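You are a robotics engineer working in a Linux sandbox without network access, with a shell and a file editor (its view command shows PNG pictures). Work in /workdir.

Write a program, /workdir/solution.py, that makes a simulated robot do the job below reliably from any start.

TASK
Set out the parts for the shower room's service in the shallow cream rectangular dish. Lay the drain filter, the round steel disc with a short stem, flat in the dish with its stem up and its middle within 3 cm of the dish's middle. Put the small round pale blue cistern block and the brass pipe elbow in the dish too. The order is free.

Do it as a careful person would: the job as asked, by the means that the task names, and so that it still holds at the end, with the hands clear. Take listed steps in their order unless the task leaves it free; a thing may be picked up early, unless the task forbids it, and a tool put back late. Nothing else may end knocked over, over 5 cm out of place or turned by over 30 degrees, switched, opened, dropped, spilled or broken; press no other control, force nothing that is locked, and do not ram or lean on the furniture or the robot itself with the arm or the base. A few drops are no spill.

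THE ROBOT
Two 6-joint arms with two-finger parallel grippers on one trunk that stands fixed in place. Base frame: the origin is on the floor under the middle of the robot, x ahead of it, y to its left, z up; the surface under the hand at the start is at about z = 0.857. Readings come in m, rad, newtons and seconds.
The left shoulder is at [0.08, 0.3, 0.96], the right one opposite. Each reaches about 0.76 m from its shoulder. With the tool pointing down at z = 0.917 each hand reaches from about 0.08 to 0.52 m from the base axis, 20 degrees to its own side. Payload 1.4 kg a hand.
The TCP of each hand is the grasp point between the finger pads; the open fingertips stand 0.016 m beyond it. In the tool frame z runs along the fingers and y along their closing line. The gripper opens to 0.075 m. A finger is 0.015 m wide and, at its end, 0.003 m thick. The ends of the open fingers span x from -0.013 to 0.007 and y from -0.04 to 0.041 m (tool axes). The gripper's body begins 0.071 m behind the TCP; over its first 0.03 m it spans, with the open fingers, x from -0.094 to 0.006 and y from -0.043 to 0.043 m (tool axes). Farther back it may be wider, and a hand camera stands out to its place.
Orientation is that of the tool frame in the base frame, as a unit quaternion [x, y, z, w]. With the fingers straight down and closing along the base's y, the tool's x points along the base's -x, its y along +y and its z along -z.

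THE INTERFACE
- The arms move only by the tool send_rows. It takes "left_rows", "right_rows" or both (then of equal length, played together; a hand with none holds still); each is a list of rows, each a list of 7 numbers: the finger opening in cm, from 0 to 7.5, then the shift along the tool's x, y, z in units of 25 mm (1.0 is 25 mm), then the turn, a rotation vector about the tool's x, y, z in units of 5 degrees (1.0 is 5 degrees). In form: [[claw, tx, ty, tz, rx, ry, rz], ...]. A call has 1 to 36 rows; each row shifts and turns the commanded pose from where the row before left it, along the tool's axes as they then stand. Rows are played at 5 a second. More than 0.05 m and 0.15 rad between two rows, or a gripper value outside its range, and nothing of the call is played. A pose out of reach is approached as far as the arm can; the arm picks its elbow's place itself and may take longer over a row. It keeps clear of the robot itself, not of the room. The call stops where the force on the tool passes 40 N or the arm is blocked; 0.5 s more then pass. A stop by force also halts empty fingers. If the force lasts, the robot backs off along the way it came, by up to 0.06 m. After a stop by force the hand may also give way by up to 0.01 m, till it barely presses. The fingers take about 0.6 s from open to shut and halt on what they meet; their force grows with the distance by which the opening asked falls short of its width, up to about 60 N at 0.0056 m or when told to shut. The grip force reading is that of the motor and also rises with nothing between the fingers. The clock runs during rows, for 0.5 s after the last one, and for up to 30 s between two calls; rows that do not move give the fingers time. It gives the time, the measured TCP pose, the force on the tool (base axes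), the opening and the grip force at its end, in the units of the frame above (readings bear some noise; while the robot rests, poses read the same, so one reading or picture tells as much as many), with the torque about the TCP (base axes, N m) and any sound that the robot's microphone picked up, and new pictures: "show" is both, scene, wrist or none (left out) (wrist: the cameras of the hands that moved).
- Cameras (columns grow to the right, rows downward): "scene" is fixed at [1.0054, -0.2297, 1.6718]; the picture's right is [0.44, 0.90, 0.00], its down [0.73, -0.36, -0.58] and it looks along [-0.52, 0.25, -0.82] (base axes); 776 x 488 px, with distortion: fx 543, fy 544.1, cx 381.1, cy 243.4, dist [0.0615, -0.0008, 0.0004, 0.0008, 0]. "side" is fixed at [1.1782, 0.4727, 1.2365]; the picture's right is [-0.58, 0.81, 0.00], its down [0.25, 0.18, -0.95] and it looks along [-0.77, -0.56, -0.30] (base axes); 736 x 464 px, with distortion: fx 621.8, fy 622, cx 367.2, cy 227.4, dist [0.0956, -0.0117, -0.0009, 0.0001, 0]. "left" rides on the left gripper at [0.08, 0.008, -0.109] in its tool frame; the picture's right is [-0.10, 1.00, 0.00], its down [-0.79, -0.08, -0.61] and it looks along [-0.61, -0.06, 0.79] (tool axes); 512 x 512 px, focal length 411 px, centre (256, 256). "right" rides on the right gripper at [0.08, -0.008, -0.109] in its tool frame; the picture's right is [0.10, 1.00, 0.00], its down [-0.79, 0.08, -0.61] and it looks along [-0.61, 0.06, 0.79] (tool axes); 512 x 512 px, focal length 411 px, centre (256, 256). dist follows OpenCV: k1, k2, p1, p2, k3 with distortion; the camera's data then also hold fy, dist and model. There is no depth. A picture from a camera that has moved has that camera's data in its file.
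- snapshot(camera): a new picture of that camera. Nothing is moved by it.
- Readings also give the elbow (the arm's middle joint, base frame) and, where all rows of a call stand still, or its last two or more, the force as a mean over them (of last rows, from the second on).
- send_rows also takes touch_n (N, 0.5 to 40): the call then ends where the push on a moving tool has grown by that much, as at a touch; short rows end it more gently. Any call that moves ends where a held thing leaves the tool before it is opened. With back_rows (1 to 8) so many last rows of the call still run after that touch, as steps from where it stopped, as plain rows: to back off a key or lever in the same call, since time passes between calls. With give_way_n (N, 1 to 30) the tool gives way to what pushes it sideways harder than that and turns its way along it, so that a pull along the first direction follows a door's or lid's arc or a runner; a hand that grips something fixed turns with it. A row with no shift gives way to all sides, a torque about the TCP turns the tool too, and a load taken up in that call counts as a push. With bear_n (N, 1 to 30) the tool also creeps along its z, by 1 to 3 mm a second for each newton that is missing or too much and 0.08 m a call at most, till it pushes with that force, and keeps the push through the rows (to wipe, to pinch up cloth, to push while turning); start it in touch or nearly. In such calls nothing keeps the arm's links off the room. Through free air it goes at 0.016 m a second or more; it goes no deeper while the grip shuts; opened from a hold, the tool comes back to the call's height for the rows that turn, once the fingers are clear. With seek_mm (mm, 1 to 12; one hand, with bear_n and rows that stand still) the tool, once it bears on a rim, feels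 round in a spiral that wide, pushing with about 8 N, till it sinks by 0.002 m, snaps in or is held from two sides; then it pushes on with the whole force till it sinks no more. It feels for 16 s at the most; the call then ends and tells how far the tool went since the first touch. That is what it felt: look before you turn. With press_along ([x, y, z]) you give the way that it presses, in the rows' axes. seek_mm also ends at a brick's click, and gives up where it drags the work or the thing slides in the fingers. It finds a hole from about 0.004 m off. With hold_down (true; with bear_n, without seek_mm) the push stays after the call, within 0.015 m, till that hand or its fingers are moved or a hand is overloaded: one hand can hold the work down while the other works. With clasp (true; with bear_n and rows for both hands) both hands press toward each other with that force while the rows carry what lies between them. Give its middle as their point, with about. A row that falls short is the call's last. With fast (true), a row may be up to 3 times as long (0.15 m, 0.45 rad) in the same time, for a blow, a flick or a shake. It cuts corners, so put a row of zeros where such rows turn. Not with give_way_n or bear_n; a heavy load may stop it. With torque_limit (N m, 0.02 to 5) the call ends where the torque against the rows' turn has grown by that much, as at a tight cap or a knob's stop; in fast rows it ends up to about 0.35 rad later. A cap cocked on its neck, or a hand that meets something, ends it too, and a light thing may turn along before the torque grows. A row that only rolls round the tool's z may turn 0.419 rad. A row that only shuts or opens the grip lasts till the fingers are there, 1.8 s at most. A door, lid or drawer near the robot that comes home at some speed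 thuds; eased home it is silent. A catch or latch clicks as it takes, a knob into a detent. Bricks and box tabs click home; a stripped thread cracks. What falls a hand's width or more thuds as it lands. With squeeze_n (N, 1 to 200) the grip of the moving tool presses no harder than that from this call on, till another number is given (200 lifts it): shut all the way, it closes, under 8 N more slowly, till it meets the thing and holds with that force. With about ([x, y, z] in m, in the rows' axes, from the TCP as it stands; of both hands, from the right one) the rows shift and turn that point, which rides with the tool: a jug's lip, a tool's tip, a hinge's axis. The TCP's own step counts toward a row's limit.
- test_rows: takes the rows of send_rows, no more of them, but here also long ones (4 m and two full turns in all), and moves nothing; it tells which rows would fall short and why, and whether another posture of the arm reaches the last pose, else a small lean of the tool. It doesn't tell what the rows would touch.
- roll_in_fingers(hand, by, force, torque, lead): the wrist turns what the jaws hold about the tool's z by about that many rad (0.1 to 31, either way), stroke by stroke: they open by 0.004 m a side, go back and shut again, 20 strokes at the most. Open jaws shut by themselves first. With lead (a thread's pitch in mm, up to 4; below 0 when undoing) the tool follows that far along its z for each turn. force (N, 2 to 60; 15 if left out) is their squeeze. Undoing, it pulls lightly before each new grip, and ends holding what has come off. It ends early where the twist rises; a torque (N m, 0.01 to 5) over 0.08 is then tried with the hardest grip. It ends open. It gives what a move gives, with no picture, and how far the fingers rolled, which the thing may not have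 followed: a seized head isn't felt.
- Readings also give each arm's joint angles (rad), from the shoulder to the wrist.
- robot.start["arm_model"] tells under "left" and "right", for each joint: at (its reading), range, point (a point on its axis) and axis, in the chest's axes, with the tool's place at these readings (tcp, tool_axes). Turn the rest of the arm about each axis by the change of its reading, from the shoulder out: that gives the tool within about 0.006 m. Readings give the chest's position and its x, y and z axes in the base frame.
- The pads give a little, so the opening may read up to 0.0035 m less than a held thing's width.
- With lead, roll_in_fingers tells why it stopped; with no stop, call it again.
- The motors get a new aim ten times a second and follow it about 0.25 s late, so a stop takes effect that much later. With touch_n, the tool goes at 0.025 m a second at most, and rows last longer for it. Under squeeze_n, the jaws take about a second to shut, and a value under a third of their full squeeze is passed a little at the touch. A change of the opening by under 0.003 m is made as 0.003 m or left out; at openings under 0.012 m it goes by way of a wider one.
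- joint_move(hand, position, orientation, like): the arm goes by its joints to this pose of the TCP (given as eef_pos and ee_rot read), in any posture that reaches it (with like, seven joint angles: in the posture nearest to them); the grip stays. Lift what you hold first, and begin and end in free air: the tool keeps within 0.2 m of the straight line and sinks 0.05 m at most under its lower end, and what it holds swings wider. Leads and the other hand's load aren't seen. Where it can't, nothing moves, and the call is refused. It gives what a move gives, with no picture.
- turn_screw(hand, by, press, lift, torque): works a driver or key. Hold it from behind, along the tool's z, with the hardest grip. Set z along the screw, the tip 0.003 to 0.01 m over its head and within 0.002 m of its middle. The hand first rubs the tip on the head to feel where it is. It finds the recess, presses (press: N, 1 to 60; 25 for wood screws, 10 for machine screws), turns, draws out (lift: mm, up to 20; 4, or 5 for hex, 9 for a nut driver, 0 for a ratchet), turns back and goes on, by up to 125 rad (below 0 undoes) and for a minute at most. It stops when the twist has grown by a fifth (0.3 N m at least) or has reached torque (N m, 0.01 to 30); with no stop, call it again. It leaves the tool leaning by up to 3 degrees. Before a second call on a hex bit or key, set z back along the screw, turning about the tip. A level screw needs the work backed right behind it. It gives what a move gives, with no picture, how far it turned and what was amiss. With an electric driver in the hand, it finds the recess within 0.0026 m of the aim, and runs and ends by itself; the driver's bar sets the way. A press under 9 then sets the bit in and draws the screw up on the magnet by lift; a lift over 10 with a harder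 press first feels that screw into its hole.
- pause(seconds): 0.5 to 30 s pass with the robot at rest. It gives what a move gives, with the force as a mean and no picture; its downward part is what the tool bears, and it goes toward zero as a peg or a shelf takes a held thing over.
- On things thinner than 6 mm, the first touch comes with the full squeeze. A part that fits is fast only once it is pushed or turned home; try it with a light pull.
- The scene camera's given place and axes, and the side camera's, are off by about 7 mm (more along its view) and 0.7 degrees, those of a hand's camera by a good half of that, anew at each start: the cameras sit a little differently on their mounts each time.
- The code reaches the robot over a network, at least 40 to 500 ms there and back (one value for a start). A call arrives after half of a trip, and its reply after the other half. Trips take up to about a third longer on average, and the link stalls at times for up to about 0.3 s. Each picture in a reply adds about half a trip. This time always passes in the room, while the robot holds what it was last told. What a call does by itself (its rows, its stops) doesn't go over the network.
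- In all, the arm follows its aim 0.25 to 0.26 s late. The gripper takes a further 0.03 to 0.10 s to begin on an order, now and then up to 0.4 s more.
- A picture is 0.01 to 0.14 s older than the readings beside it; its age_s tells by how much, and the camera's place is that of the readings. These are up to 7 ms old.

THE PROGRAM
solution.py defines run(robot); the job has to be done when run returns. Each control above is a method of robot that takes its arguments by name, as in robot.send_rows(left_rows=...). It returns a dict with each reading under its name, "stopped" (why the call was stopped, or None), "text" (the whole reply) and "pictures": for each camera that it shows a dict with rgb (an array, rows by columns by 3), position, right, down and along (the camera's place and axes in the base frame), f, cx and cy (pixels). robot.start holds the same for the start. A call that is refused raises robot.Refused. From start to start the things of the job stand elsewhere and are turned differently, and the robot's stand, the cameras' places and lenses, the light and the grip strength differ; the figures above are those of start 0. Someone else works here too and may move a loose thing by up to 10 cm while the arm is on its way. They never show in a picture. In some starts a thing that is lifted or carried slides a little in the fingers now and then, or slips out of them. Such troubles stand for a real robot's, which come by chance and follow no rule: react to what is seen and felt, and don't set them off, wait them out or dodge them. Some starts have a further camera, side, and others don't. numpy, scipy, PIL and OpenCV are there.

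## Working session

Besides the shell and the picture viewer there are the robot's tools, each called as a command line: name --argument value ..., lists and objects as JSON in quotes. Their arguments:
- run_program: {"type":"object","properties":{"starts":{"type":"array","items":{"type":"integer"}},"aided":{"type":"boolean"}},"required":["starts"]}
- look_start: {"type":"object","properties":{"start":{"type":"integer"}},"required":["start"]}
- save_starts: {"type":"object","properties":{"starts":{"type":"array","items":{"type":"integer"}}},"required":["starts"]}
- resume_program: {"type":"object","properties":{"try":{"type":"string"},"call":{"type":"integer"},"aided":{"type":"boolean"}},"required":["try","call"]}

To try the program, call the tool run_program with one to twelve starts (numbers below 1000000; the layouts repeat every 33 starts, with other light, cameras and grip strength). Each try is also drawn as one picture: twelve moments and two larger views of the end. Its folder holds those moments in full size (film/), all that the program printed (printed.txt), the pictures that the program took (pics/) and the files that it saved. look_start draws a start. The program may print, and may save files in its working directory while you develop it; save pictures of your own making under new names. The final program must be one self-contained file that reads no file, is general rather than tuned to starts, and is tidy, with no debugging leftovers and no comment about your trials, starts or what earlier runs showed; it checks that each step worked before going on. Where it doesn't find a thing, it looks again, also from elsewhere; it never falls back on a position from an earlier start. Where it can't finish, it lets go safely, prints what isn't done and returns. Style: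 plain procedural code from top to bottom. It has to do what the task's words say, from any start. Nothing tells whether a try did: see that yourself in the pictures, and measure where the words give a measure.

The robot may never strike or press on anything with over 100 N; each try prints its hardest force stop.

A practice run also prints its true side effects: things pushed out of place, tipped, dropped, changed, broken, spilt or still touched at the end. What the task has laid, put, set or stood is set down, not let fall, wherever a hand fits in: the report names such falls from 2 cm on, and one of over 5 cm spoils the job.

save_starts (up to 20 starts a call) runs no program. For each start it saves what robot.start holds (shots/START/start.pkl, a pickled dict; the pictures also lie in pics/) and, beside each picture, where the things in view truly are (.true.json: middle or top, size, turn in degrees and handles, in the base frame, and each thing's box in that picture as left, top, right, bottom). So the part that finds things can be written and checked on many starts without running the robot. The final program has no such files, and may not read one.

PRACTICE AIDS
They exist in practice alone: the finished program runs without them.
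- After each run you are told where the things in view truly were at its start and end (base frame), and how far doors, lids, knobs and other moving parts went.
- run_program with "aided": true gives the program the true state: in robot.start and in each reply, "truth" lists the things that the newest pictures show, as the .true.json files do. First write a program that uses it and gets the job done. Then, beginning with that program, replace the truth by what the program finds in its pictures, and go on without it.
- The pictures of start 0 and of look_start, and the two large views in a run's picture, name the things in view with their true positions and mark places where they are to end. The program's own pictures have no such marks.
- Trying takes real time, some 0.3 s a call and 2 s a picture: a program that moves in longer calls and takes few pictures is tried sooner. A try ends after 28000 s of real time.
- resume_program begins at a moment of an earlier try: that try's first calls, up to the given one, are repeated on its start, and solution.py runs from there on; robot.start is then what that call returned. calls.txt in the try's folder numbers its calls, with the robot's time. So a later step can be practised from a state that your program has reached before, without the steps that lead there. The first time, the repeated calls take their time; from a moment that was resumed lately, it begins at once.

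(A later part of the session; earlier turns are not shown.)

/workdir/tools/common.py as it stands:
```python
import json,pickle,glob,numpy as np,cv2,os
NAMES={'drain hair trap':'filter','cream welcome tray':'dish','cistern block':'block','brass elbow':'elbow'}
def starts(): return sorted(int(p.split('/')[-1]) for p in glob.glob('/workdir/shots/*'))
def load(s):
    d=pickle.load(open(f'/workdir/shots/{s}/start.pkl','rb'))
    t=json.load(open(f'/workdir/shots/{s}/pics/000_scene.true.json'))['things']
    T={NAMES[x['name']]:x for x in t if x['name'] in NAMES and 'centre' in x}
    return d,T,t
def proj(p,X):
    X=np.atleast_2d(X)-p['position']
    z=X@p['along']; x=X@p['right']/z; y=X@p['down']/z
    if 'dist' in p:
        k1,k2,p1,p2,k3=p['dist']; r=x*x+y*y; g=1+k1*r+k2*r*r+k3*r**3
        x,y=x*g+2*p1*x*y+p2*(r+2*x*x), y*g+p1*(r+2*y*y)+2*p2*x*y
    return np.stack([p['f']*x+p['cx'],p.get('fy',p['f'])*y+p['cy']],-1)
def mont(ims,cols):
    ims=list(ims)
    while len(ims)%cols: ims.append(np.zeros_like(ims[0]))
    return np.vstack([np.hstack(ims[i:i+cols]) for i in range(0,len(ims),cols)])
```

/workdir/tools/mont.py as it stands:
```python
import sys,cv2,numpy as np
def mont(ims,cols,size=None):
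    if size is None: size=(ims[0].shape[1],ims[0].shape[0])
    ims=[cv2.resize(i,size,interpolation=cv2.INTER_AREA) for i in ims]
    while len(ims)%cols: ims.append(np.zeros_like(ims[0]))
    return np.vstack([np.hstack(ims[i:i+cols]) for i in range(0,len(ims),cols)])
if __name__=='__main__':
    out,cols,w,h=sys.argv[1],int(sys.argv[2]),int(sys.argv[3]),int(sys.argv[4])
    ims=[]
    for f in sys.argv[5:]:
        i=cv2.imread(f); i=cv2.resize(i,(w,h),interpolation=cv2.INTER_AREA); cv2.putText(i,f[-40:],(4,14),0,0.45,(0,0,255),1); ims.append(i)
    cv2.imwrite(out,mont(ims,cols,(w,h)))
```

run_program --starts '[0,5,7,10]' --aided true

```text
start 0: the program ran to its end; ended at 59 s after 31 calls; force stops 0; side effects: none; picture: runs/005_start0/film.png
truly, at the start (base frame, m): drain hair trap middle [0.662, 0.261, 0.872], turned -14.0 degrees; cream welcome tray top [0.623, 0.015, 0.862], turned 81.0 degrees; cistern block middle [0.736, -0.2, 0.869], turned -92.0 degrees; cream welcome tray middle [0.623, 0.015, 0.867], turned 81.0 degrees; brass elbow middle [0.494, -0.264, 0.868], turned 107.0 degrees; rechargeable cell middle [0.779, -0.329, 0.868], turned -99.0 degrees; rechargeable cell middle [0.775, -0.366, 0.868], turned -100.0 degrees; rechargeable cell middle [0.782, -0.298, 0.868], turned -98.0 degrees; sewing things drawer middle [0.608, -0.553, 0.682], slid to 0.0 (shut 0.0, open 0.304); cell tray middle [0.818, -0.334, 0.866], turned -97.0 degrees; flat key middle [0.79, -0.449, 0.861], turned 103.0 degrees; plain soap round middle [0.834, 0.238, 0.866], turned 83.0 degrees; spare soaps drawer middle [0.675, 0.025, 0.682], slid to 0.0 (shut 0.0, open 0.304); torch switch middle [0.506, -0.733, 0.902], slid to -0.0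 (shut 0.0, open 0.003); wind-up torch middle [0.538, -0.725, 0.88], turned -77.0 degrees
truly, at the end (base frame, m): drain hair trap middle [0.662, 0.261, 0.872], turned -14.0 degrees; cream welcome tray top [0.623, 0.015, 0.862], turned 81.0 degrees; cistern block middle [0.736, -0.2, 0.869], turned -92.0 degrees; cream welcome tray middle [0.623, 0.015, 0.867], turned 81.0 degrees; brass elbow middle [0.494, -0.264, 0.868], turned 107.0 degrees; torch switch middle [0.506, -0.733, 0.902], slid to -0.0 (shut 0.0, open 0.003); wind-up torch middle [0.538, -0.725, 0.88], turned -77.0 degrees; torch crank middle [0.598, -0.711, 0.914], turned to -0.0 degrees (shut -1000000.0, open 1000000.0)
truly, parts that move: sewing things drawer slides from 0 (shut) to 304 (open) mm: 0 at the start, 0 to 0 on the way, 0 at the end; spare soaps drawer slides from 0 (shut) to 304 (open) mm: 0 at the start, 0 to 0 on the way, 0 at the end; torch switch slides from 0 (shut) to 3 (open) mm: -0 at the start, -0 to -0 on the way, -0 at the end; cell test key slides from 0 (shut) to 3 (open) mm: -0 at the start, -0 to -0 on the way, -0 at the end; torch crank turns from -1e+06 (shut) to 1e+06 (open) degrees: -0 at the start, -0 to -0 on the way, -0 at the end
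[ -56.4 -136.6   -9.1] [  0.9  -4.  -11.8] F [-5.7, -0.7, 0.0] [0.01, 0.06, 0.05] [-0.082, 0.611, 0.0, 1.531, 0.059, 1.545, -0.003] 0.0749 None
r t 54.2 cmd [ 0.723 -0.202  0.912] err [ -51.7 -142.8   -4.5] [  0.9  -4.6 -11.7] F [-7.0, -0.3, -0.3] [-0.05, -0.04, 0.04] [-0.08, 0.749, 0.0, 1.347, 0.089, 1.545, -0.003] 0.0749 None
r t 56.0 cmd [ 0.644 -0.214  1.017] err [ -56.4 -125.9  -17.9] [  0.9  -4.2 -11.8] F [7.7, -0.1, 1.4] [-0.05, -0.12, 0.03] [-0.084, 0.346, 0.0, 1.597, 0.253, 1.543, -0.005] 0.0749 None
r t 58.5 cmd [ 0.39  -0.301  1.02 ] err [-68.8 -70.9 -34.3] [  1.1  -4.5 -12.3] F [1.1, 1.1, -0.5] [-0.07, -0.05, -0.04] [-0.291, -0.227, 0.0, 2.016, 0.932, 1.515, -0.059] 0.0749 None

start 5: the program ran to its end; ended at 57 s after 31 calls; force stops 0; side effects: none; picture: runs/005_start5/film.png
truly, at the start (base frame, m): drain hair trap middle [0.709, 0.294, 0.871], turned 29.0 degrees; cream welcome tray top [0.605, -0.024, 0.86], turned 11.0 degrees; cistern block middle [0.698, -0.253, 0.868], turned 65.0 degrees; cream welcome tray middle [0.605, -0.024, 0.866], turned 11.0 degrees; brass elbow middle [0.552, -0.342, 0.867], turned 74.0 degrees; rechargeable cell middle [0.764, -0.363, 0.867], turned -101.0 degrees; rechargeable cell middle [0.769, -0.326, 0.867], turned -99.0 degrees; rechargeable cell middle [0.773, -0.295, 0.867], turned -98.0 degrees; sewing things drawer middle [0.597, -0.549, 0.68], slid to 0.0 (shut 0.0, open 0.304); cell tray middle [0.808, -0.331, 0.865], turned -97.0 degrees; flat key middle [0.779, -0.446, 0.859], turned 103.0 degrees; spare soaps drawer middle [0.667, 0.029, 0.68], slid to 0.0 (shut 0.0, open 0.304); plain soap round middle [0.826, 0.241, 0.865], turned 83.0 degrees; wind-up torch middle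 [0.527, -0.721, 0.878], turned -77.0 degrees; bamboo toothbrush middle [0.795, -0.521, 0.864], turned 79.0 degrees; torch crank middle [0.587, -0.707, 0.912], turned to -0.0 degrees (shut -1000000.0, open 1000000.0)
truly, at the end (base frame, m): drain hair trap middle [0.709, 0.294, 0.871], turned 29.0 degrees; cream welcome tray top [0.605, -0.024, 0.86], turned 11.0 degrees; cistern block middle [0.698, -0.253, 0.868], turned 65.0 degrees; cream welcome tray middle [0.605, -0.024, 0.866], turned 11.0 degrees; brass elbow middle [0.552, -0.342, 0.867], turned 74.0 degrees; torch switch middle [0.494, -0.729, 0.9], slid to -0.0 (shut 0.0, open 0.003); wind-up torch middle [0.527, -0.721, 0.878], turned -77.0 degrees; torch crank middle [0.587, -0.707, 0.912], turned to -0.0 degrees (shut -1000000.0, open 1000000.0); rechargeable cell middle [0.764, -0.363, 0.867], turned -101.0 degrees; rechargeable cell middle [0.769, -0.326, 0.867], turned -99.0 degrees; sewing things drawer middle [0.597, -0.549, 0.68], slid to 0.0 (shut 0.0, open 0.304); rechargeable cell middle [0.773, -0.295, 0.867], turned -98.0 degrees
truly, parts that move: sewing things drawer slides from 0 (shut) to 304 (open) mm: 0 at the start, 0 to 0 on the way, 0 at the end; spare soaps drawer slides from 0 (shut) to 304 (open) mm: 0 at the start, 0 to 0 on the way, 0 at the end; torch crank turns from -1e+06 (shut) to 1e+06 (open) degrees: -0 at the start, -0 to -0 on the way, -0 at the end; spare cells drawer slides from 0 (shut) to 304 (open) mm: 0 at the start, 0 to 0 on the way, 0 at the end; cell test key slides from 0 (shut) to 3 (open) mm: -0 at the start, -0 to -0 on the way, -0 at the end; torch switch slides from 0 (shut) to 3 (open) mm: -0 at the start, -0 to -0 on the way, -0 at the end
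d [ 0.668 -0.255  0.926] err [ -39.4 -103.2   -6.7] [ 1.  -3.9 -9.3] F [-5.1, 0.4, -0.9] [0.0, -0.06, 0.06] [-0.11, 0.628, 0.0, 1.435, 0.225, 1.543, -0.002] 0.075 None
r t 52.7 cmd [ 0.698 -0.253  0.911] err [ -36.8 -108.8   -4.1] [ 0.9 -4.2 -9.4] F [-11.5, 0.7, 0.5] [0.01, -0.07, 0.0] [-0.11, 0.773, 0.0, 1.243, 0.269, 1.543, -0.002] 0.075 None
r t 54.4 cmd [ 0.618 -0.259  1.016] err [-40.1 -95.8 -16.7] [ 1.  -3.4 -9.6] F [7.6, 0.2, 2.4] [-0.03, -0.08, -0.02] [-0.113, 0.382, 0.0, 1.482, 0.433, 1.543, -0.002] 0.075 None
r t 56.7 cmd [ 0.39 -0.3   1.02] err [-44.3 -56.  -27.9] [ 0.8 -3.7 -9.6] F [3.7, -1.8, 0.7] [0.0, -0.06, -0.02] [-0.209, -0.138, 0.0, 1.916, 0.953, 1.538, -0.03] 0.075 None

start 7: the program ran to its end; ended at 53 s after 31 calls; force stops 0; side effects: none; picture: runs/005_start7/film.png
truly, at the start (base frame, m): drain hair trap middle [0.52, 0.302, 0.882], turned -94.0 degrees; cream welcome tray top [0.653, 0.014, 0.871], turned 160.0 degrees; cistern block middle [0.764, -0.199, 0.879], turned -176.0 degrees; cream welcome tray middle [0.653, 0.014, 0.877], turned 160.0 degrees; brass elbow middle [0.622, -0.179, 0.878], turned 140.0 degrees; spare cells drawer middle [0.603, 0.708, 0.691], slid to 0.0 (shut 0.0, open 0.304); sewing things drawer middle [0.715, -0.451, 0.691], slid to 0.0 (shut 0.0, open 0.304); alarm test key middle [0.534, 0.886, 0.903], slid to -0.0 (shut 0.0, open 0.003); smoke alarm middle [0.547, 0.901, 0.884], turned -94.0 degrees; torch switch middle [0.653, -0.648, 0.911], slid to -0.0 (shut 0.0, open 0.003); wind-up torch middle [0.683, -0.634, 0.889], turned -64.0 degrees; rechargeable cell middle [0.839, -0.233, 0.878], turned -88.0 degrees; rechargeable cell middle [0.835, -0.196, 0.878], turned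 -86.0 degrees
truly, at the end (base frame, m): drain hair trap middle [0.52, 0.302, 0.882], turned -94.0 degrees; cream welcome tray top [0.653, 0.014, 0.871], turned 160.0 degrees; cistern block middle [0.764, -0.199, 0.879], turned -176.0 degrees; cream welcome tray middle [0.653, 0.014, 0.877], turned 160.0 degrees; brass elbow middle [0.622, -0.179, 0.878], turned 140.0 degrees
truly, parts that move: spare cells drawer slides from 0 (shut) to 304 (open) mm: 0 at the start, 0 to 0 on the way, 0 at the end; sewing things drawer slides from 0 (shut) to 304 (open) mm: 0 at the start, 0 to 0 on the way, 0 at the end; alarm test key slides from 0 (shut) to 3 (open) mm: -0 at the start, -0 to -0 on the way, -0 at the end; torch switch slides from 0 (shut) to 3 (open) mm: -0 at the start, -0 to -0 on the way, -0 at the end; spare soaps drawer slides from 0 (shut) to 304 (open) mm: 0 at the start, 0 to 0 on the way, 0 at the end; cell test key slides from 0 (shut) to 3 (open) mm: -0 at the start, -0 to -0 on the way, -0 at the end; torch crank turns from -1e+06 (shut) to 1e+06 (open) degrees: -0 at the start, -0 to -0 on the way, -0 at the end
  0.937] err [ -78.3 -149.9  -19. ] [  1.   -4.6 -12.9] F [-6.6, 1.0, 0.2] [0.0, 0.02, 0.02] [-0.115, 0.532, 0.0, 1.662, -0.003, 1.534, -0.007] 0.0751 None
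r t 49.3 cmd [ 0.723 -0.205  0.922] err [ -73.9 -157.6  -13.8] [  1.   -5.5 -12.8] F [-6.5, -0.4, 0.6] [-0.02, -0.09, 0.06] [-0.115, 0.665, 0.0, 1.499, 0.01, 1.536, -0.007] 0.0751 None
r t 50.8 cmd [ 0.644 -0.216  1.027] err [ -78.5 -139.   -25. ] [  1.  -5. -13.] F [5.5, -0.5, 0.3] [0.01, -0.12, 0.0] [-0.12, 0.258, 0.0, 1.71, 0.211, 1.534, -0.007] 0.0751 None
r t 53.2 cmd [ 0.39 -0.3   1.02] err [-90.5 -79.5 -47. ] [  0.9  -5.3 -13.3] F [5.0, 0.0, 2.6] [-0.03, -0.01, -0.09] [-0.353, -0.314, 0.0, 2.133, 0.888, 1.494, -0.099] 0.0751 None

start 10: the program ran to its end; ended at 44 s after 25 calls; force stops 0; side effects: none; picture: runs/005_start10/film.png
truly, at the start (base frame, m): drain hair trap middle [0.691, -0.139, 0.88], turned -121.0 degrees; cream welcome tray top [0.539, -0.378, 0.87], turned 46.0 degrees; cistern block middle [0.47, -0.61, 0.877], turned -73.0 degrees; cream welcome tray middle [0.539, -0.378, 0.875], turned 46.0 degrees; brass elbow middle [0.343, -0.505, 0.876], turned 131.0 degrees; spare soaps drawer middle [0.558, -0.394, 0.69], slid to 0.0 (shut 0.0, open 0.304); plain soap round middle [0.731, -0.395, 0.874], turned 50.0 degrees; card stand middle [0.678, -0.519, 0.876], turned 50.0 degrees; plain soap round middle [0.781, -0.358, 0.874], turned 50.0 degrees; plain soap round middle [0.808, -0.302, 0.874], turned 50.0 degrees; door keys drawer middle [0.558, -0.394, 0.517], slid to 0.0 (shut 0.0, open 0.304); cell tester middle [0.587, -0.678, 0.878], turned -141.0 degrees; rechargeable cell middle [0.472, -0.724, 0.876], turned -131.0 degrees; cell test key middle [0.583, -0.699, 0.894], slid to -0.0 (shut 0.0, open 0.003)
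truly, at the end (base frame, m): drain hair trap middle [0.691, -0.139, 0.88], turned -121.0 degrees; cream welcome tray top [0.539, -0.378, 0.87], turned 46.0 degrees; cistern block middle [0.54, -0.596, 0.877], turned -76.0 degrees; cream welcome tray middle [0.539, -0.378, 0.875], turned 46.0 degrees; brass elbow middle [0.347, -0.506, 0.876], turned 138.0 degrees; spare soaps drawer middle [0.558, -0.394, 0.69], slid to 0.0 (shut 0.0, open 0.304); plain soap round middle [0.731, -0.395, 0.874], turned 50.0 degrees; card stand middle [0.678, -0.519, 0.876], turned 50.0 degrees; plain soap round middle [0.781, -0.358, 0.874], turned 50.0 degrees; plain soap round middle [0.808, -0.302, 0.874], turned 50.0 degrees; cell tester middle [0.587, -0.678, 0.878], turned -141.0 degrees
truly, parts that move: spare soaps drawer slides from 0 (shut) to 304 (open) mm: 0 at the start, 0 to 0 on the way, 0 at the end; door keys drawer slides from 0 (shut) to 304 (open) mm: 0 at the start, 0 to 0 on the way, 0 at the end; cell test key slides from 0 (shut) to 3 (open) mm: -0 at the start, -0 to -0 on the way, -0 at the end; spare cells drawer slides from 0 (shut) to 304 (open) mm: 0 at the start, 0 to 0 on the way, 0 at the end
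None
r t 38.1 cmd [ 0.446 -0.592  0.935] err [ 4.9  6.5 -6.5] [-0.  -2.1  0.9] F [-4.3, 2.7, -1.5] [0.01, 0.01, 0.0] [-0.639, 0.426, 0.0, 1.595, 0.48, 1.55, 0.009] 0.0749 None
r t 39.4 cmd [ 0.47 -0.61  0.92] err [ 7.9  5.  -3.5] [-0.5 -2.7  0.9] F [-4.9, 3.4, -0.7] [0.0, -0.07, 0.03] [-0.637, 0.555, 0.0, 1.456, 0.478, 1.55, 0.009] 0.0749 None
r t 41.1 cmd [ 0.406 -0.562  1.025] err [  8.4   3.7 -12.1] [-0.2 -2.3  0.7] F [4.4, -3.7, 2.4] [0.0, -0.07, 0.01] [-0.639, 0.22, 0.0, 1.536, 0.742, 1.55, 0.009] 0.0749 None
r t 43.8 cmd [ 0.39  -0.299  1.02 ] err [  0.3   4.5 -11.4] [-0.1 -2.4  1. ] F [-6.4, -0.7, -4.0] [0.06, -0.08, 0.07] [0.016, 0.031, 0.0, 1.686, 1.033, 1.573, -0.003] 0.0749 None
```

```bash
cd /workdir && sed -n '4,7p;15,18p' runs/005_start0/printed.txt | cut -c1-200; python3 - <<'E'
import pickle
L=pickle.load(open('runs/005_start0/log.pkl','rb'))
std=('clock','left_','right_','chest')
for i,r in enumerate(L):
    x=[l for l in r['text'].split('\n') if not l.startswith(std) and 'joints allow' not in l]
    if x: print(i,x,[k for k in r if not k.startswith(std)])
E
python3 tools/mont.py view/a.png 4 400 400 $(ls runs/005_start10/pics/*right.png | tail -16)
```

```text
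r t 5.2 cmd [ 0.39  -0.301  1.02 ] err [ 1.  -0.2 -0.5] [0.2 0.4 0.2] F [4.3, 0.0, 2.1] [0.02, 0.08, 0.03] [-0.005, 0.087, 0.0, 1.574, 1.14, 1.566, -0.005] 0.0749 None
l t 7.2 cmd [0.462 0.096 1.077] err [-15.7  73.8 -20.4] [-2.8 -7.4 10.3] F [-5.7, 2.6, -6.3] [-0.16, -0.38, 0.0] [0.326, 0.506, 0.0, 0.862, 1.461, 1.587, 0.037] 0.0749 None
l t 9.2 cmd [0.489 0.083 1.007] err [-20.   84.  -24.5] [-0.8 -3.5 10.7] F [7.4, -4.1, 3.0] [0.03, 0.06, 0.05] [0.38, 0.302, 0.0, 1.51, 0.834, 1.627, -0.443] 0.0749 None
l t 12.0 cmd [0.489 0.083 1.007] err [-22.   81.8 -24.3] [-0.3 -3.5  9.9] F [4.3, -1.5, 2.1] [0.03, 0.04, -0.04] [0.274, 0.293, 0.0, 1.518, 0.834, 1.574, 0.496] 0.0749 None
l t 27.2 cmd [0.39  0.303 1.02 ] err [-58.1  61.5 -33.8] [-0.8 -4.2 10.3] F [-1.5, -2.1, -2.2] [0.01, -0.04, 0.06] [-0.253, -0.192, 0.0, 1.984, 0.93, 1.524, -0.051] 0.0749 None
r t 29.2 cmd [ 0.466 -0.073  1.077] err [-32.4 -91.8 -22.4] [  1.4  -4.4 -11.6] F [-6.4, -2.5, -4.3] [0.07, -0.01, 0.03] [0.351, 0.525, 0.0, 0.834, 1.527, 1.592, 0.042] 0.0749 None
r t 31.3 cmd [ 0.492 -0.058  1.007] err [-22.9 -95.3 -25.6] [  0.9  -3.6 -11.2] F [4.8, 2.4, 1.1] [-0.05, 0.04, 0.05] [0.295, 0.309, 0.0, 1.504, 0.827, 1.573, 0.501] 0.0749 None
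r t 34.1 cmd [ 0.492 -0.058  1.007] err [-23.5 -97.4 -25.3] [  1.4  -3.4 -12. ] F [3.4, 1.2, 0.6] [0.0, 0.06, 0.0] [0.403, 0.311, 0.0, 1.501, 0.829, 1.623, -0.435] 0.0749 None
5 ['left hand out of reach, approached as far as the arm can: row 6 (row 6: joint 4 at its end (1 is at the shoulder); short by 0.03 m and 0.07 rad)'] ['stopped', 'text', 'left hand out of reach, approached as far as the arm can', "left joints allow a turn about the tool's z of", 'truth', 'pictures', 'cmd']
16 ['right hand out of reach, approached as far as the arm can: row 6 (row 6: joint 4 at its end (1 is at the shoulder); short by 0.018 m and 0.035 rad)'] ['stopped', 'text', 'right hand out of reach, approached as far as the arm can', "right joints allow a turn about the tool's z of", 'truth', 'pictures', 'cmd']
```

View /workdir/view/a.png

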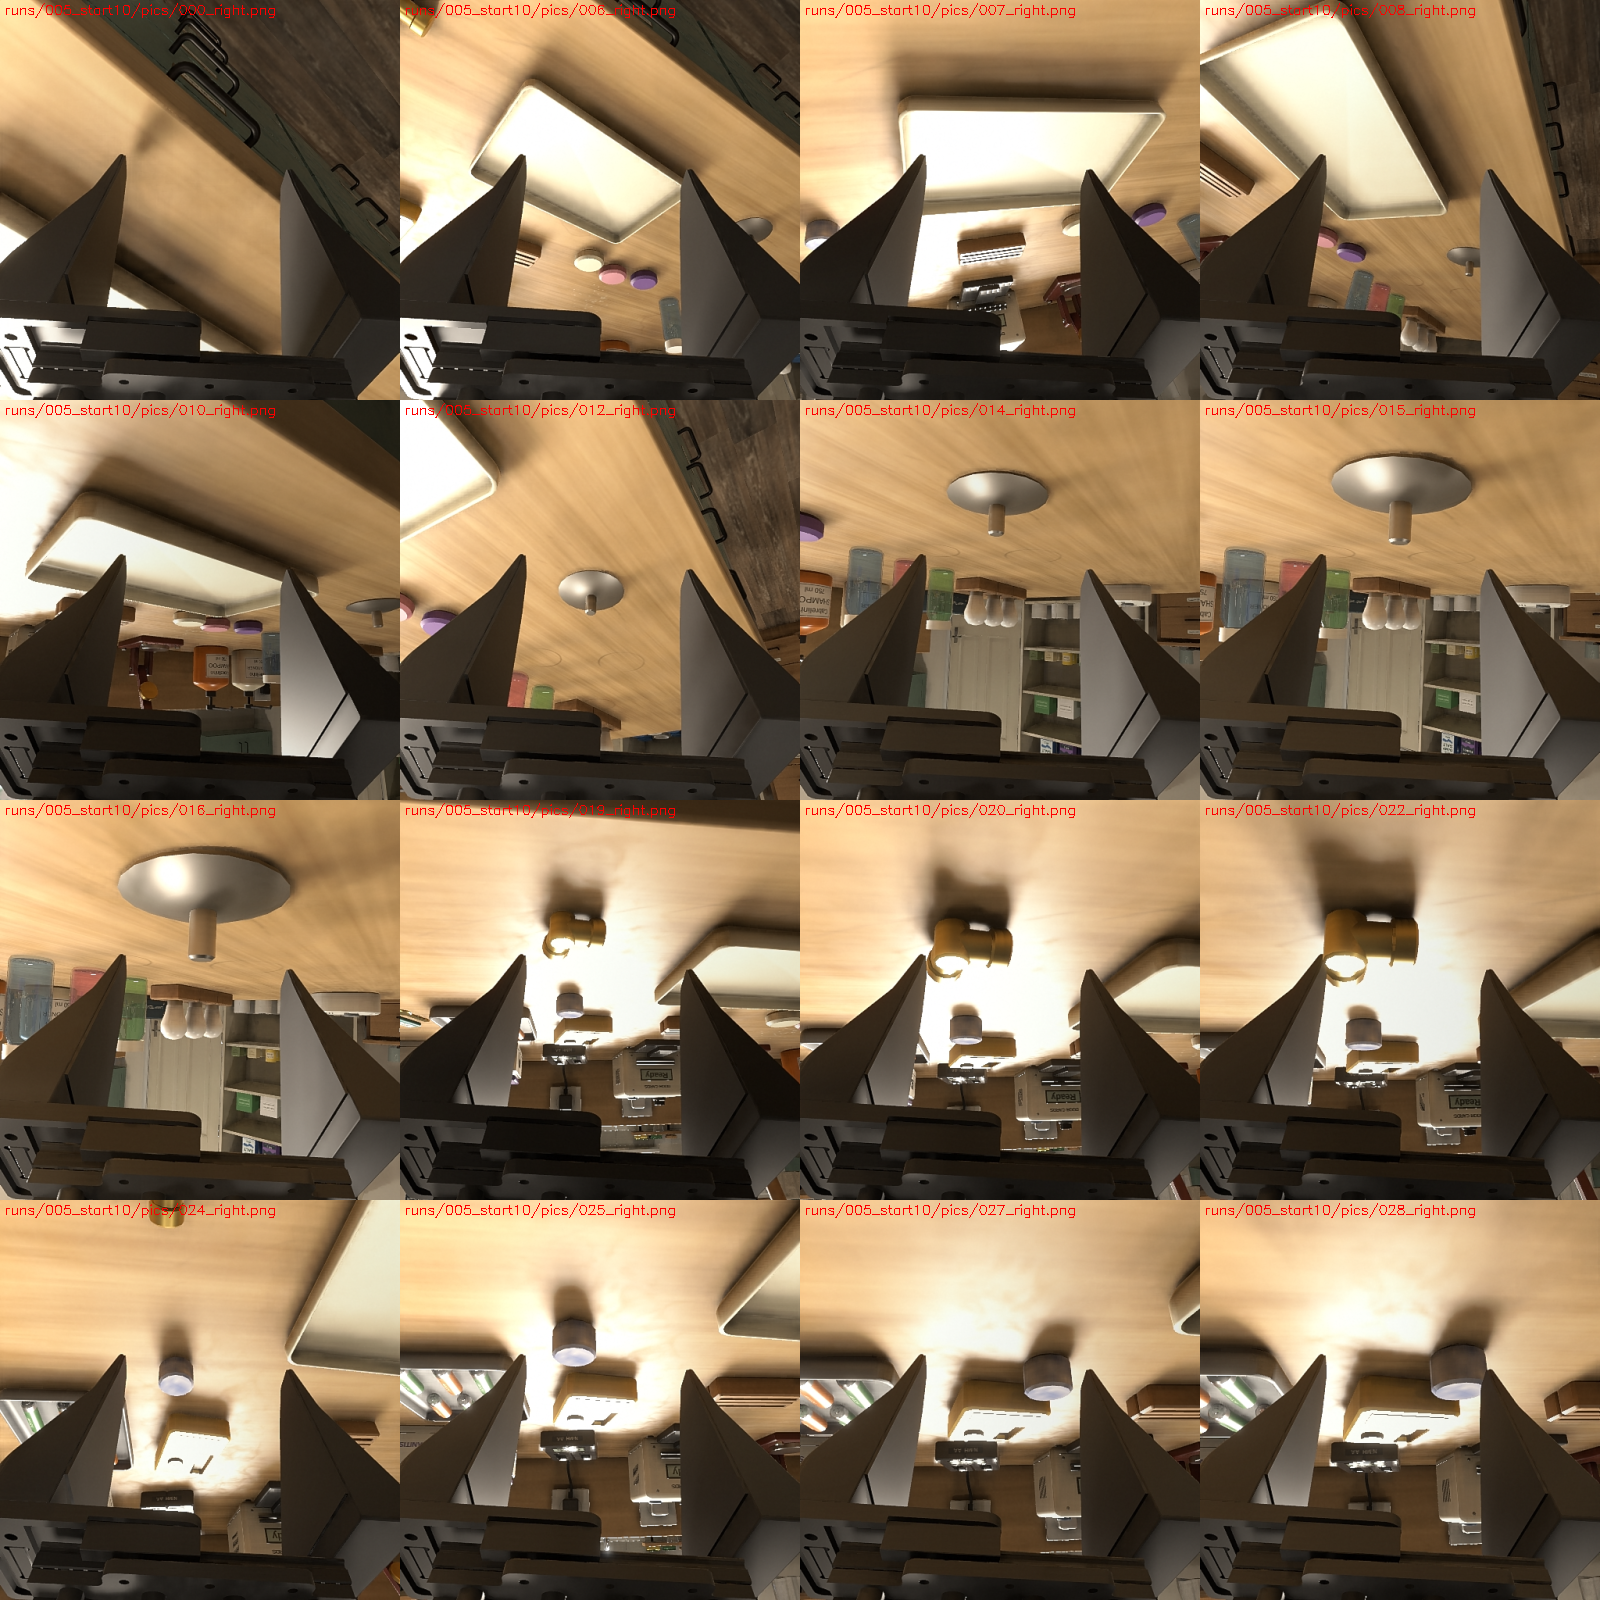

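```bash
cd /workdir && cat > /tmp/a.py <<'E'
import sys; sys.path.insert(0,'/workdir/tools')
from common import *; from kin import *
from scipy.optimize import least_squares
np.set_printoptions(suppress=True,linewidth=200)
def shape(x):
    s=np.array(x['size']); a=np.linspace(0,2*np.pi,40); c=np.c_[np.cos(a),np.sin(a),0*a]
    n=x['name']
    if n=='drain hair trap': P=np.r_[c*.037-[0,0,.015],c*.0055+[0,0,.015]]
    elif n in('cistern block','plain soap round','travel bottle cap'): P=np.r_[c*s[0]/2-[0,0,s[2]/2],c*s[0]/2+[0,0,s[2]/2]]
    elif n=='cream welcome tray':
        o=c*.014+np.sign(c)*[.106,.061,0]; P=np.r_[o-[0,0,.01],o+[0,0,.01]]
    else: return None
    return Rot.from_euler('z',x['yaw'],degrees=True).apply(P)+x['centre']
for run in ['005_start10','005_start0','005_start5','005_start7']:
  L=pickle.load(open(f'runs/{run}/log.pkl','rb'))
  for h in ('left','right'):
    V=[]
    for r in L[1:]:
        if list(r['pictures'])==[h]:
            t=r['truth']; t=t['things'] if isinstance(t,dict) else t
            if not V and run=='005_start10': print([x for x in t if 'cistern' in x['name'] or 'drain' in x['name']])
            O=[]
            for x in t:
                b=x.get('box') or x.get('boxes',{}).get(h)
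                if isinstance(b,dict): b=b.get(h)
                if b and 'size' in x and 'centre' in x and shape(x) is not None and min(b)>1 and max(b)<510: O.append((shape(x),np.array(b)))
            if O: V.append((r,O))
    if not V: continue
    def res(x,V):
        out=[]
        for r,O in V:
            p=dict(r['pictures'][h]); R=Rot.from_quat(r[h+'_ee_rot']).as_matrix(); t=np.array(r[h+'_eef_pos'])
            D=R@Rot.from_rotvec(x[:3]).as_matrix()@R.T
            p['position']=t+R@x[3:6]+D@(p['position']-t)
            for k in('right','down','along'): p[k]=D@p[k]
            for P,b in O:
                u=proj(p,P); out+=list(np.r_[u.min(0),u.max(0)]-b)
        return np.array(out)
    s=least_squares(res,np.zeros(6),args=(V,),loss='soft_l1',x_scale=[1,1,1,.2,.2,.2])
    print(run,h,np.degrees(s.x[:3]).round(1),(s.x[3:]*1000).round(1),'med res',np.median(abs(s.fun)).round(1),len(s.fun))
    for v in V:
        if len(v[1])>=4:
            q=least_squares(res,s.x,args=([v],),loss='soft_l1',x_scale=[1,1,1,.2,.2,.2]); print('      ',np.degrees(q.x[:3]).round(1),(q.x[3:]*1000).round(1),np.median(abs(q.fun)).round(1),len(v[1]),v[0][h+'_joint angles'])
E
python3 /tmp/a.py
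```

```text
[{'name': 'drain hair trap', 'centre': [0.691, -0.139, 0.88], 'size': [0.074, 0.074, 0.03], 'yaw': -121.0, 'tilt': 0, 'foot_top_z': [0.865, 0.895]}, {'name': 'cistern block', 'centre': [0.47, -0.61, 0.877], 'size': [0.034, 0.034, 0.024], 'yaw': -73.0, 'tilt': 0, 'foot_top_z': [0.865, 0.889]}]
[{'name': 'drain hair trap', 'centre': [0.691, -0.139, 0.88], 'size': [0.074, 0.074, 0.03], 'yaw': -121.0, 'tilt': 0, 'foot_top_z': [0.865, 0.895]}, {'name': 'cistern block', 'centre': [0.47, -0.61, 0.877], 'size': [0.034, 0.034, 0.024], 'yaw': -73.0, 'tilt': 0, 'foot_top_z': [0.865, 0.889]}]
[{'name': 'drain hair trap', 'centre': [0.691, -0.139, 0.88], 'size': [0.074, 0.074, 0.03], 'yaw': -121.0, 'tilt': 0, 'foot_top_z': [0.865, 0.895]}, {'name': 'cistern block', 'centre': [0.47, -0.61, 0.877], 'size': [0.034, 0.034, 0.024], 'yaw': -73.0, 'tilt': 0, 'foot_top_z': [0.865, 0.889]}]
[{'name': 'drain hair trap', 'centre': [0.691, -0.139, 0.88], 'size': [0.074, 0.074, 0.03], 'yaw': -121.0, 'tilt': 0, 'foot_top_z': [0.865, 0.895]}, {'name': 'cistern block', 'centre': [0.47, -0.61, 0.877], 'size': [0.034, 0.034, 0.024], 'yaw': -73.0, 'tilt': 0, 'foot_top_z': [0.865, 0.889]}]
[{'name': 'drain hair trap', 'centre': [0.691, -0.139, 0.88], 'size': [0.074, 0.074, 0.03], 'yaw': -121.0, 'tilt': 0, 'foot_top_z': [0.865, 0.895]}, {'name': 'cistern block', 'centre': [0.47, -0.61, 0.877], 'size': [0.034, 0.034, 0.024], 'yaw': -73.0, 'tilt': 0, 'foot_top_z': [0.865, 0.889]}]
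[{'name': 'drain hair trap', 'centre': [0.691, -0.139, 0.88], 'size': [0.074, 0.074, 0.03], 'yaw': -121.0, 'tilt': 0, 'foot_top_z': [0.865, 0.895]}, {'name': 'cistern block', 'centre': [0.47, -0.61, 0.877], 'size': [0.034, 0.034, 0.024], 'yaw': -73.0, 'tilt': 0, 'foot_top_z': [0.865, 0.889]}]
[{'name': 'drain hair trap', 'centre': [0.691, -0.139, 0.88], 'size': [0.074, 0.074, 0.03], 'yaw': -121.0, 'tilt': 0, 'foot_top_z': [0.865, 0.895]}, {'name': 'cistern block', 'centre': [0.47, -0.61, 0.877], 'size': [0.034, 0.034, 0.024], 'yaw': -73.0, 'tilt': 0, 'foot_top_z': [0.865, 0.889]}]
[{'name': 'drain hair trap', 'centre': [0.691, -0.139, 0.88], 'size': [0.074, 0.074, 0.03], 'yaw': -121.0, 'tilt': 0, 'foot_top_z': [0.865, 0.895]}, {'name': 'cistern block', 'centre': [0.47, -0.61, 0.877], 'size': [0.034, 0.034, 0.024], 'yaw': -73.0, 'tilt': 0, 'foot_top_z': [0.865, 0.889]}]
[{'name': 'drain hair trap', 'centre': [0.691, -0.139, 0.88], 'size': [0.074, 0.074, 0.03], 'yaw': -121.0, 'tilt': 0, 'foot_top_z': [0.865, 0.895]}, {'name': 'cistern block', 'centre': [0.47, -0.61, 0.877], 'size': [0.034, 0.034, 0.024], 'yaw': -73.0, 'tilt': 0, 'foot_top_z': [0.865, 0.889]}]
[{'name': 'drain hair trap', 'centre': [0.691, -0.139, 0.88], 'size': [0.074, 0.074, 0.03], 'yaw': -121.0, 'tilt': 0, 'foot_top_z': [0.865, 0.895]}, {'name': 'cistern block', 'centre': [0.47, -0.61, 0.877], 'size': [0.034, 0.034, 0.024], 'yaw': -73.0, 'tilt': 0, 'foot_top_z': [0.865, 0.889]}]
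[{'name': 'drain hair trap', 'centre': [0.691, -0.139, 0.88], 'size': [0.074, 0.074, 0.03], 'yaw': -121.0, 'tilt': 0, 'foot_top_z': [0.865, 0.895]}, {'name': 'cistern block', 'centre': [0.47, -0.61, 0.877], 'size': [0.034, 0.034, 0.024], 'yaw': -73.0, 'tilt': 0, 'foot_top_z': [0.865, 0.889]}]
[{'name': 'drain hair trap', 'centre': [0.691, -0.139, 0.88], 'size': [0.074, 0.074, 0.03], 'yaw': -121.0, 'tilt': 0, 'foot_top_z': [0.865, 0.895]}, {'name': 'cistern block', 'centre': [0.47, -0.61, 0.877], 'size': [0.034, 0.034, 0.024], 'yaw': -73.0, 'tilt': 0, 'foot_top_z': [0.865, 0.889]}]
[{'name': 'drain hair trap', 'centre': [0.691, -0.139, 0.88], 'size': [0.074, 0.074, 0.03], 'yaw': -121.0, 'tilt': 0, 'foot_top_z': [0.865, 0.895]}, {'name': 'cistern block', 'centre': [0.47, -0.61, 0.877], 'size': [0.034, 0.034, 0.024], 'yaw': -73.0, 'tilt': 0, 'foot_top_z': [0.865, 0.889]}]
[{'name': 'drain hair trap', 'centre': [0.691, -0.139, 0.88], 'size': [0.074, 0.074, 0.03], 'yaw': -121.0, 'tilt': 0, 'foot_top_z': [0.865, 0.895]}, {'name': 'cistern block', 'centre': [0.54, -0.596, 0.877], 'size': [0.034, 0.034, 0.024], 'yaw': -76.0, 'tilt': 0, 'foot_top_z': [0.865, 0.889]}]
[{'name': 'drain hair trap', 'centre': [0.691, -0.139, 0.88], 'size': [0.074, 0.074, 0.03], 'yaw': -121.0, 'tilt': 0, 'foot_top_z': [0.865, 0.895]}, {'name': 'cistern block', 'centre': [0.54, -0.596, 0.877], 'size': [0.034, 0.034, 0.024], 'yaw': -76.0, 'tilt': 0, 'foot_top_z': [0.865, 0.889]}]
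```

```bash
cd /workdir && cat > /tmp/a.py <<'E'
import sys; sys.path.insert(0,'/workdir/tools')
from common import *
L=pickle.load(open('runs/005_start10/log.pkl','rb')); print(L[6]['pictures']['right'].keys())
def crop(f,x,y,w,flip=True):
    i=cv2.imread(f); M=np.array([[w/250,0,x-w],[0,w/250,y-w*.8]])
    o=cv2.warpAffine(i,M,(500,400),flags=cv2.WARP_INVERSE_MAP|cv2.INTER_CUBIC)
    return o[::-1,::-1].copy() if flip else o
P='runs/005_start10/pics/'
ims=[crop(P+'016_right.png',262,130,125),crop(P+'022_right.png',222,185,83.33),crop('shots/0/pics/000_right.png',295,383,62.5),crop(P+'024_right.png',420,170,100),crop(P+'010_right.png',130,190,125),crop('shots/0/pics/000_side.png',496,418,50,False)]
cv2.imwrite('view/a.png',mont(ims,3))
E
python3 /tmp/a.py
```

```text
dict_keys(['position', 'right', 'down', 'along', 'f', 'cx', 'cy', 'age_s', 'rgb'])
```

View /workdir/view/a.png

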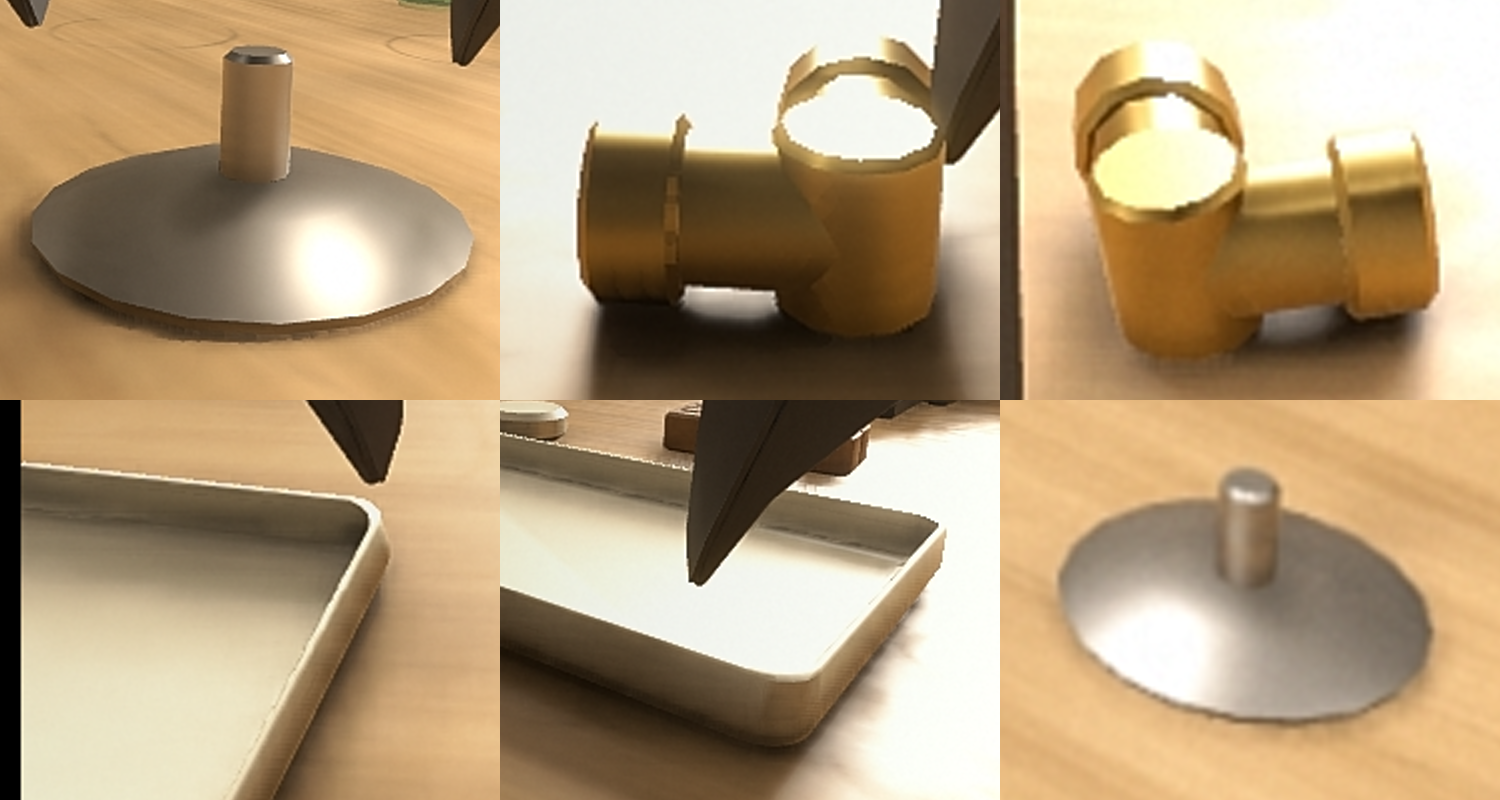

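```bash
cd /workdir && cat > /tmp/a.py <<'E'
import sys; sys.path.insert(0,'/workdir/tools')
from common import *; from kin import *
ims=[]
for h in('left','right'):
    G=[]
    for s in starts():
        d,_,_=load(s); g=np.log(cv2.GaussianBlur(d['pictures'][h]['rgb'].astype(np.float32),(0,0),1)+20)
        m=np.sqrt((cv2.Sobel(g,-1,1,0)**2+cv2.Sobel(g,-1,0,1)**2).sum(2)); G.append(np.minimum(m,1.0))
    im=cv2.cvtColor(np.clip(np.mean(G,0)*350,0,255).astype(np.uint8),cv2.COLOR_GRAY2BGR)
    im=cv2.resize(im,None,fx=1.5,fy=1.5)
    R=Rot.from_quat(d[h+'_ee_rot']).as_matrix(); t=np.array(d[h+'_eef_pos'])
    for sg in(-1,1):
        for x,y,z in [(.007,0,.016),(-.006,0,.016),(-.022,0,0),(-.055,0,-.03),(.007,0,-.03),(.007,.003,.016),(.007,.006,0),(.007,.012,-.02),(0,-.0375,0)]:
            u=proj(d['pictures'][h],t+R@[x,sg*(.0375+y),z])[0]; cv2.circle(im,tuple((u*1.5).astype(int)),2,(0,0,255),-1)
    ims.append(im[200:])
cv2.imwrite('view/a.png',mont(ims,2))
E
python3 /tmp/a.py
```

```text
(no output)
```

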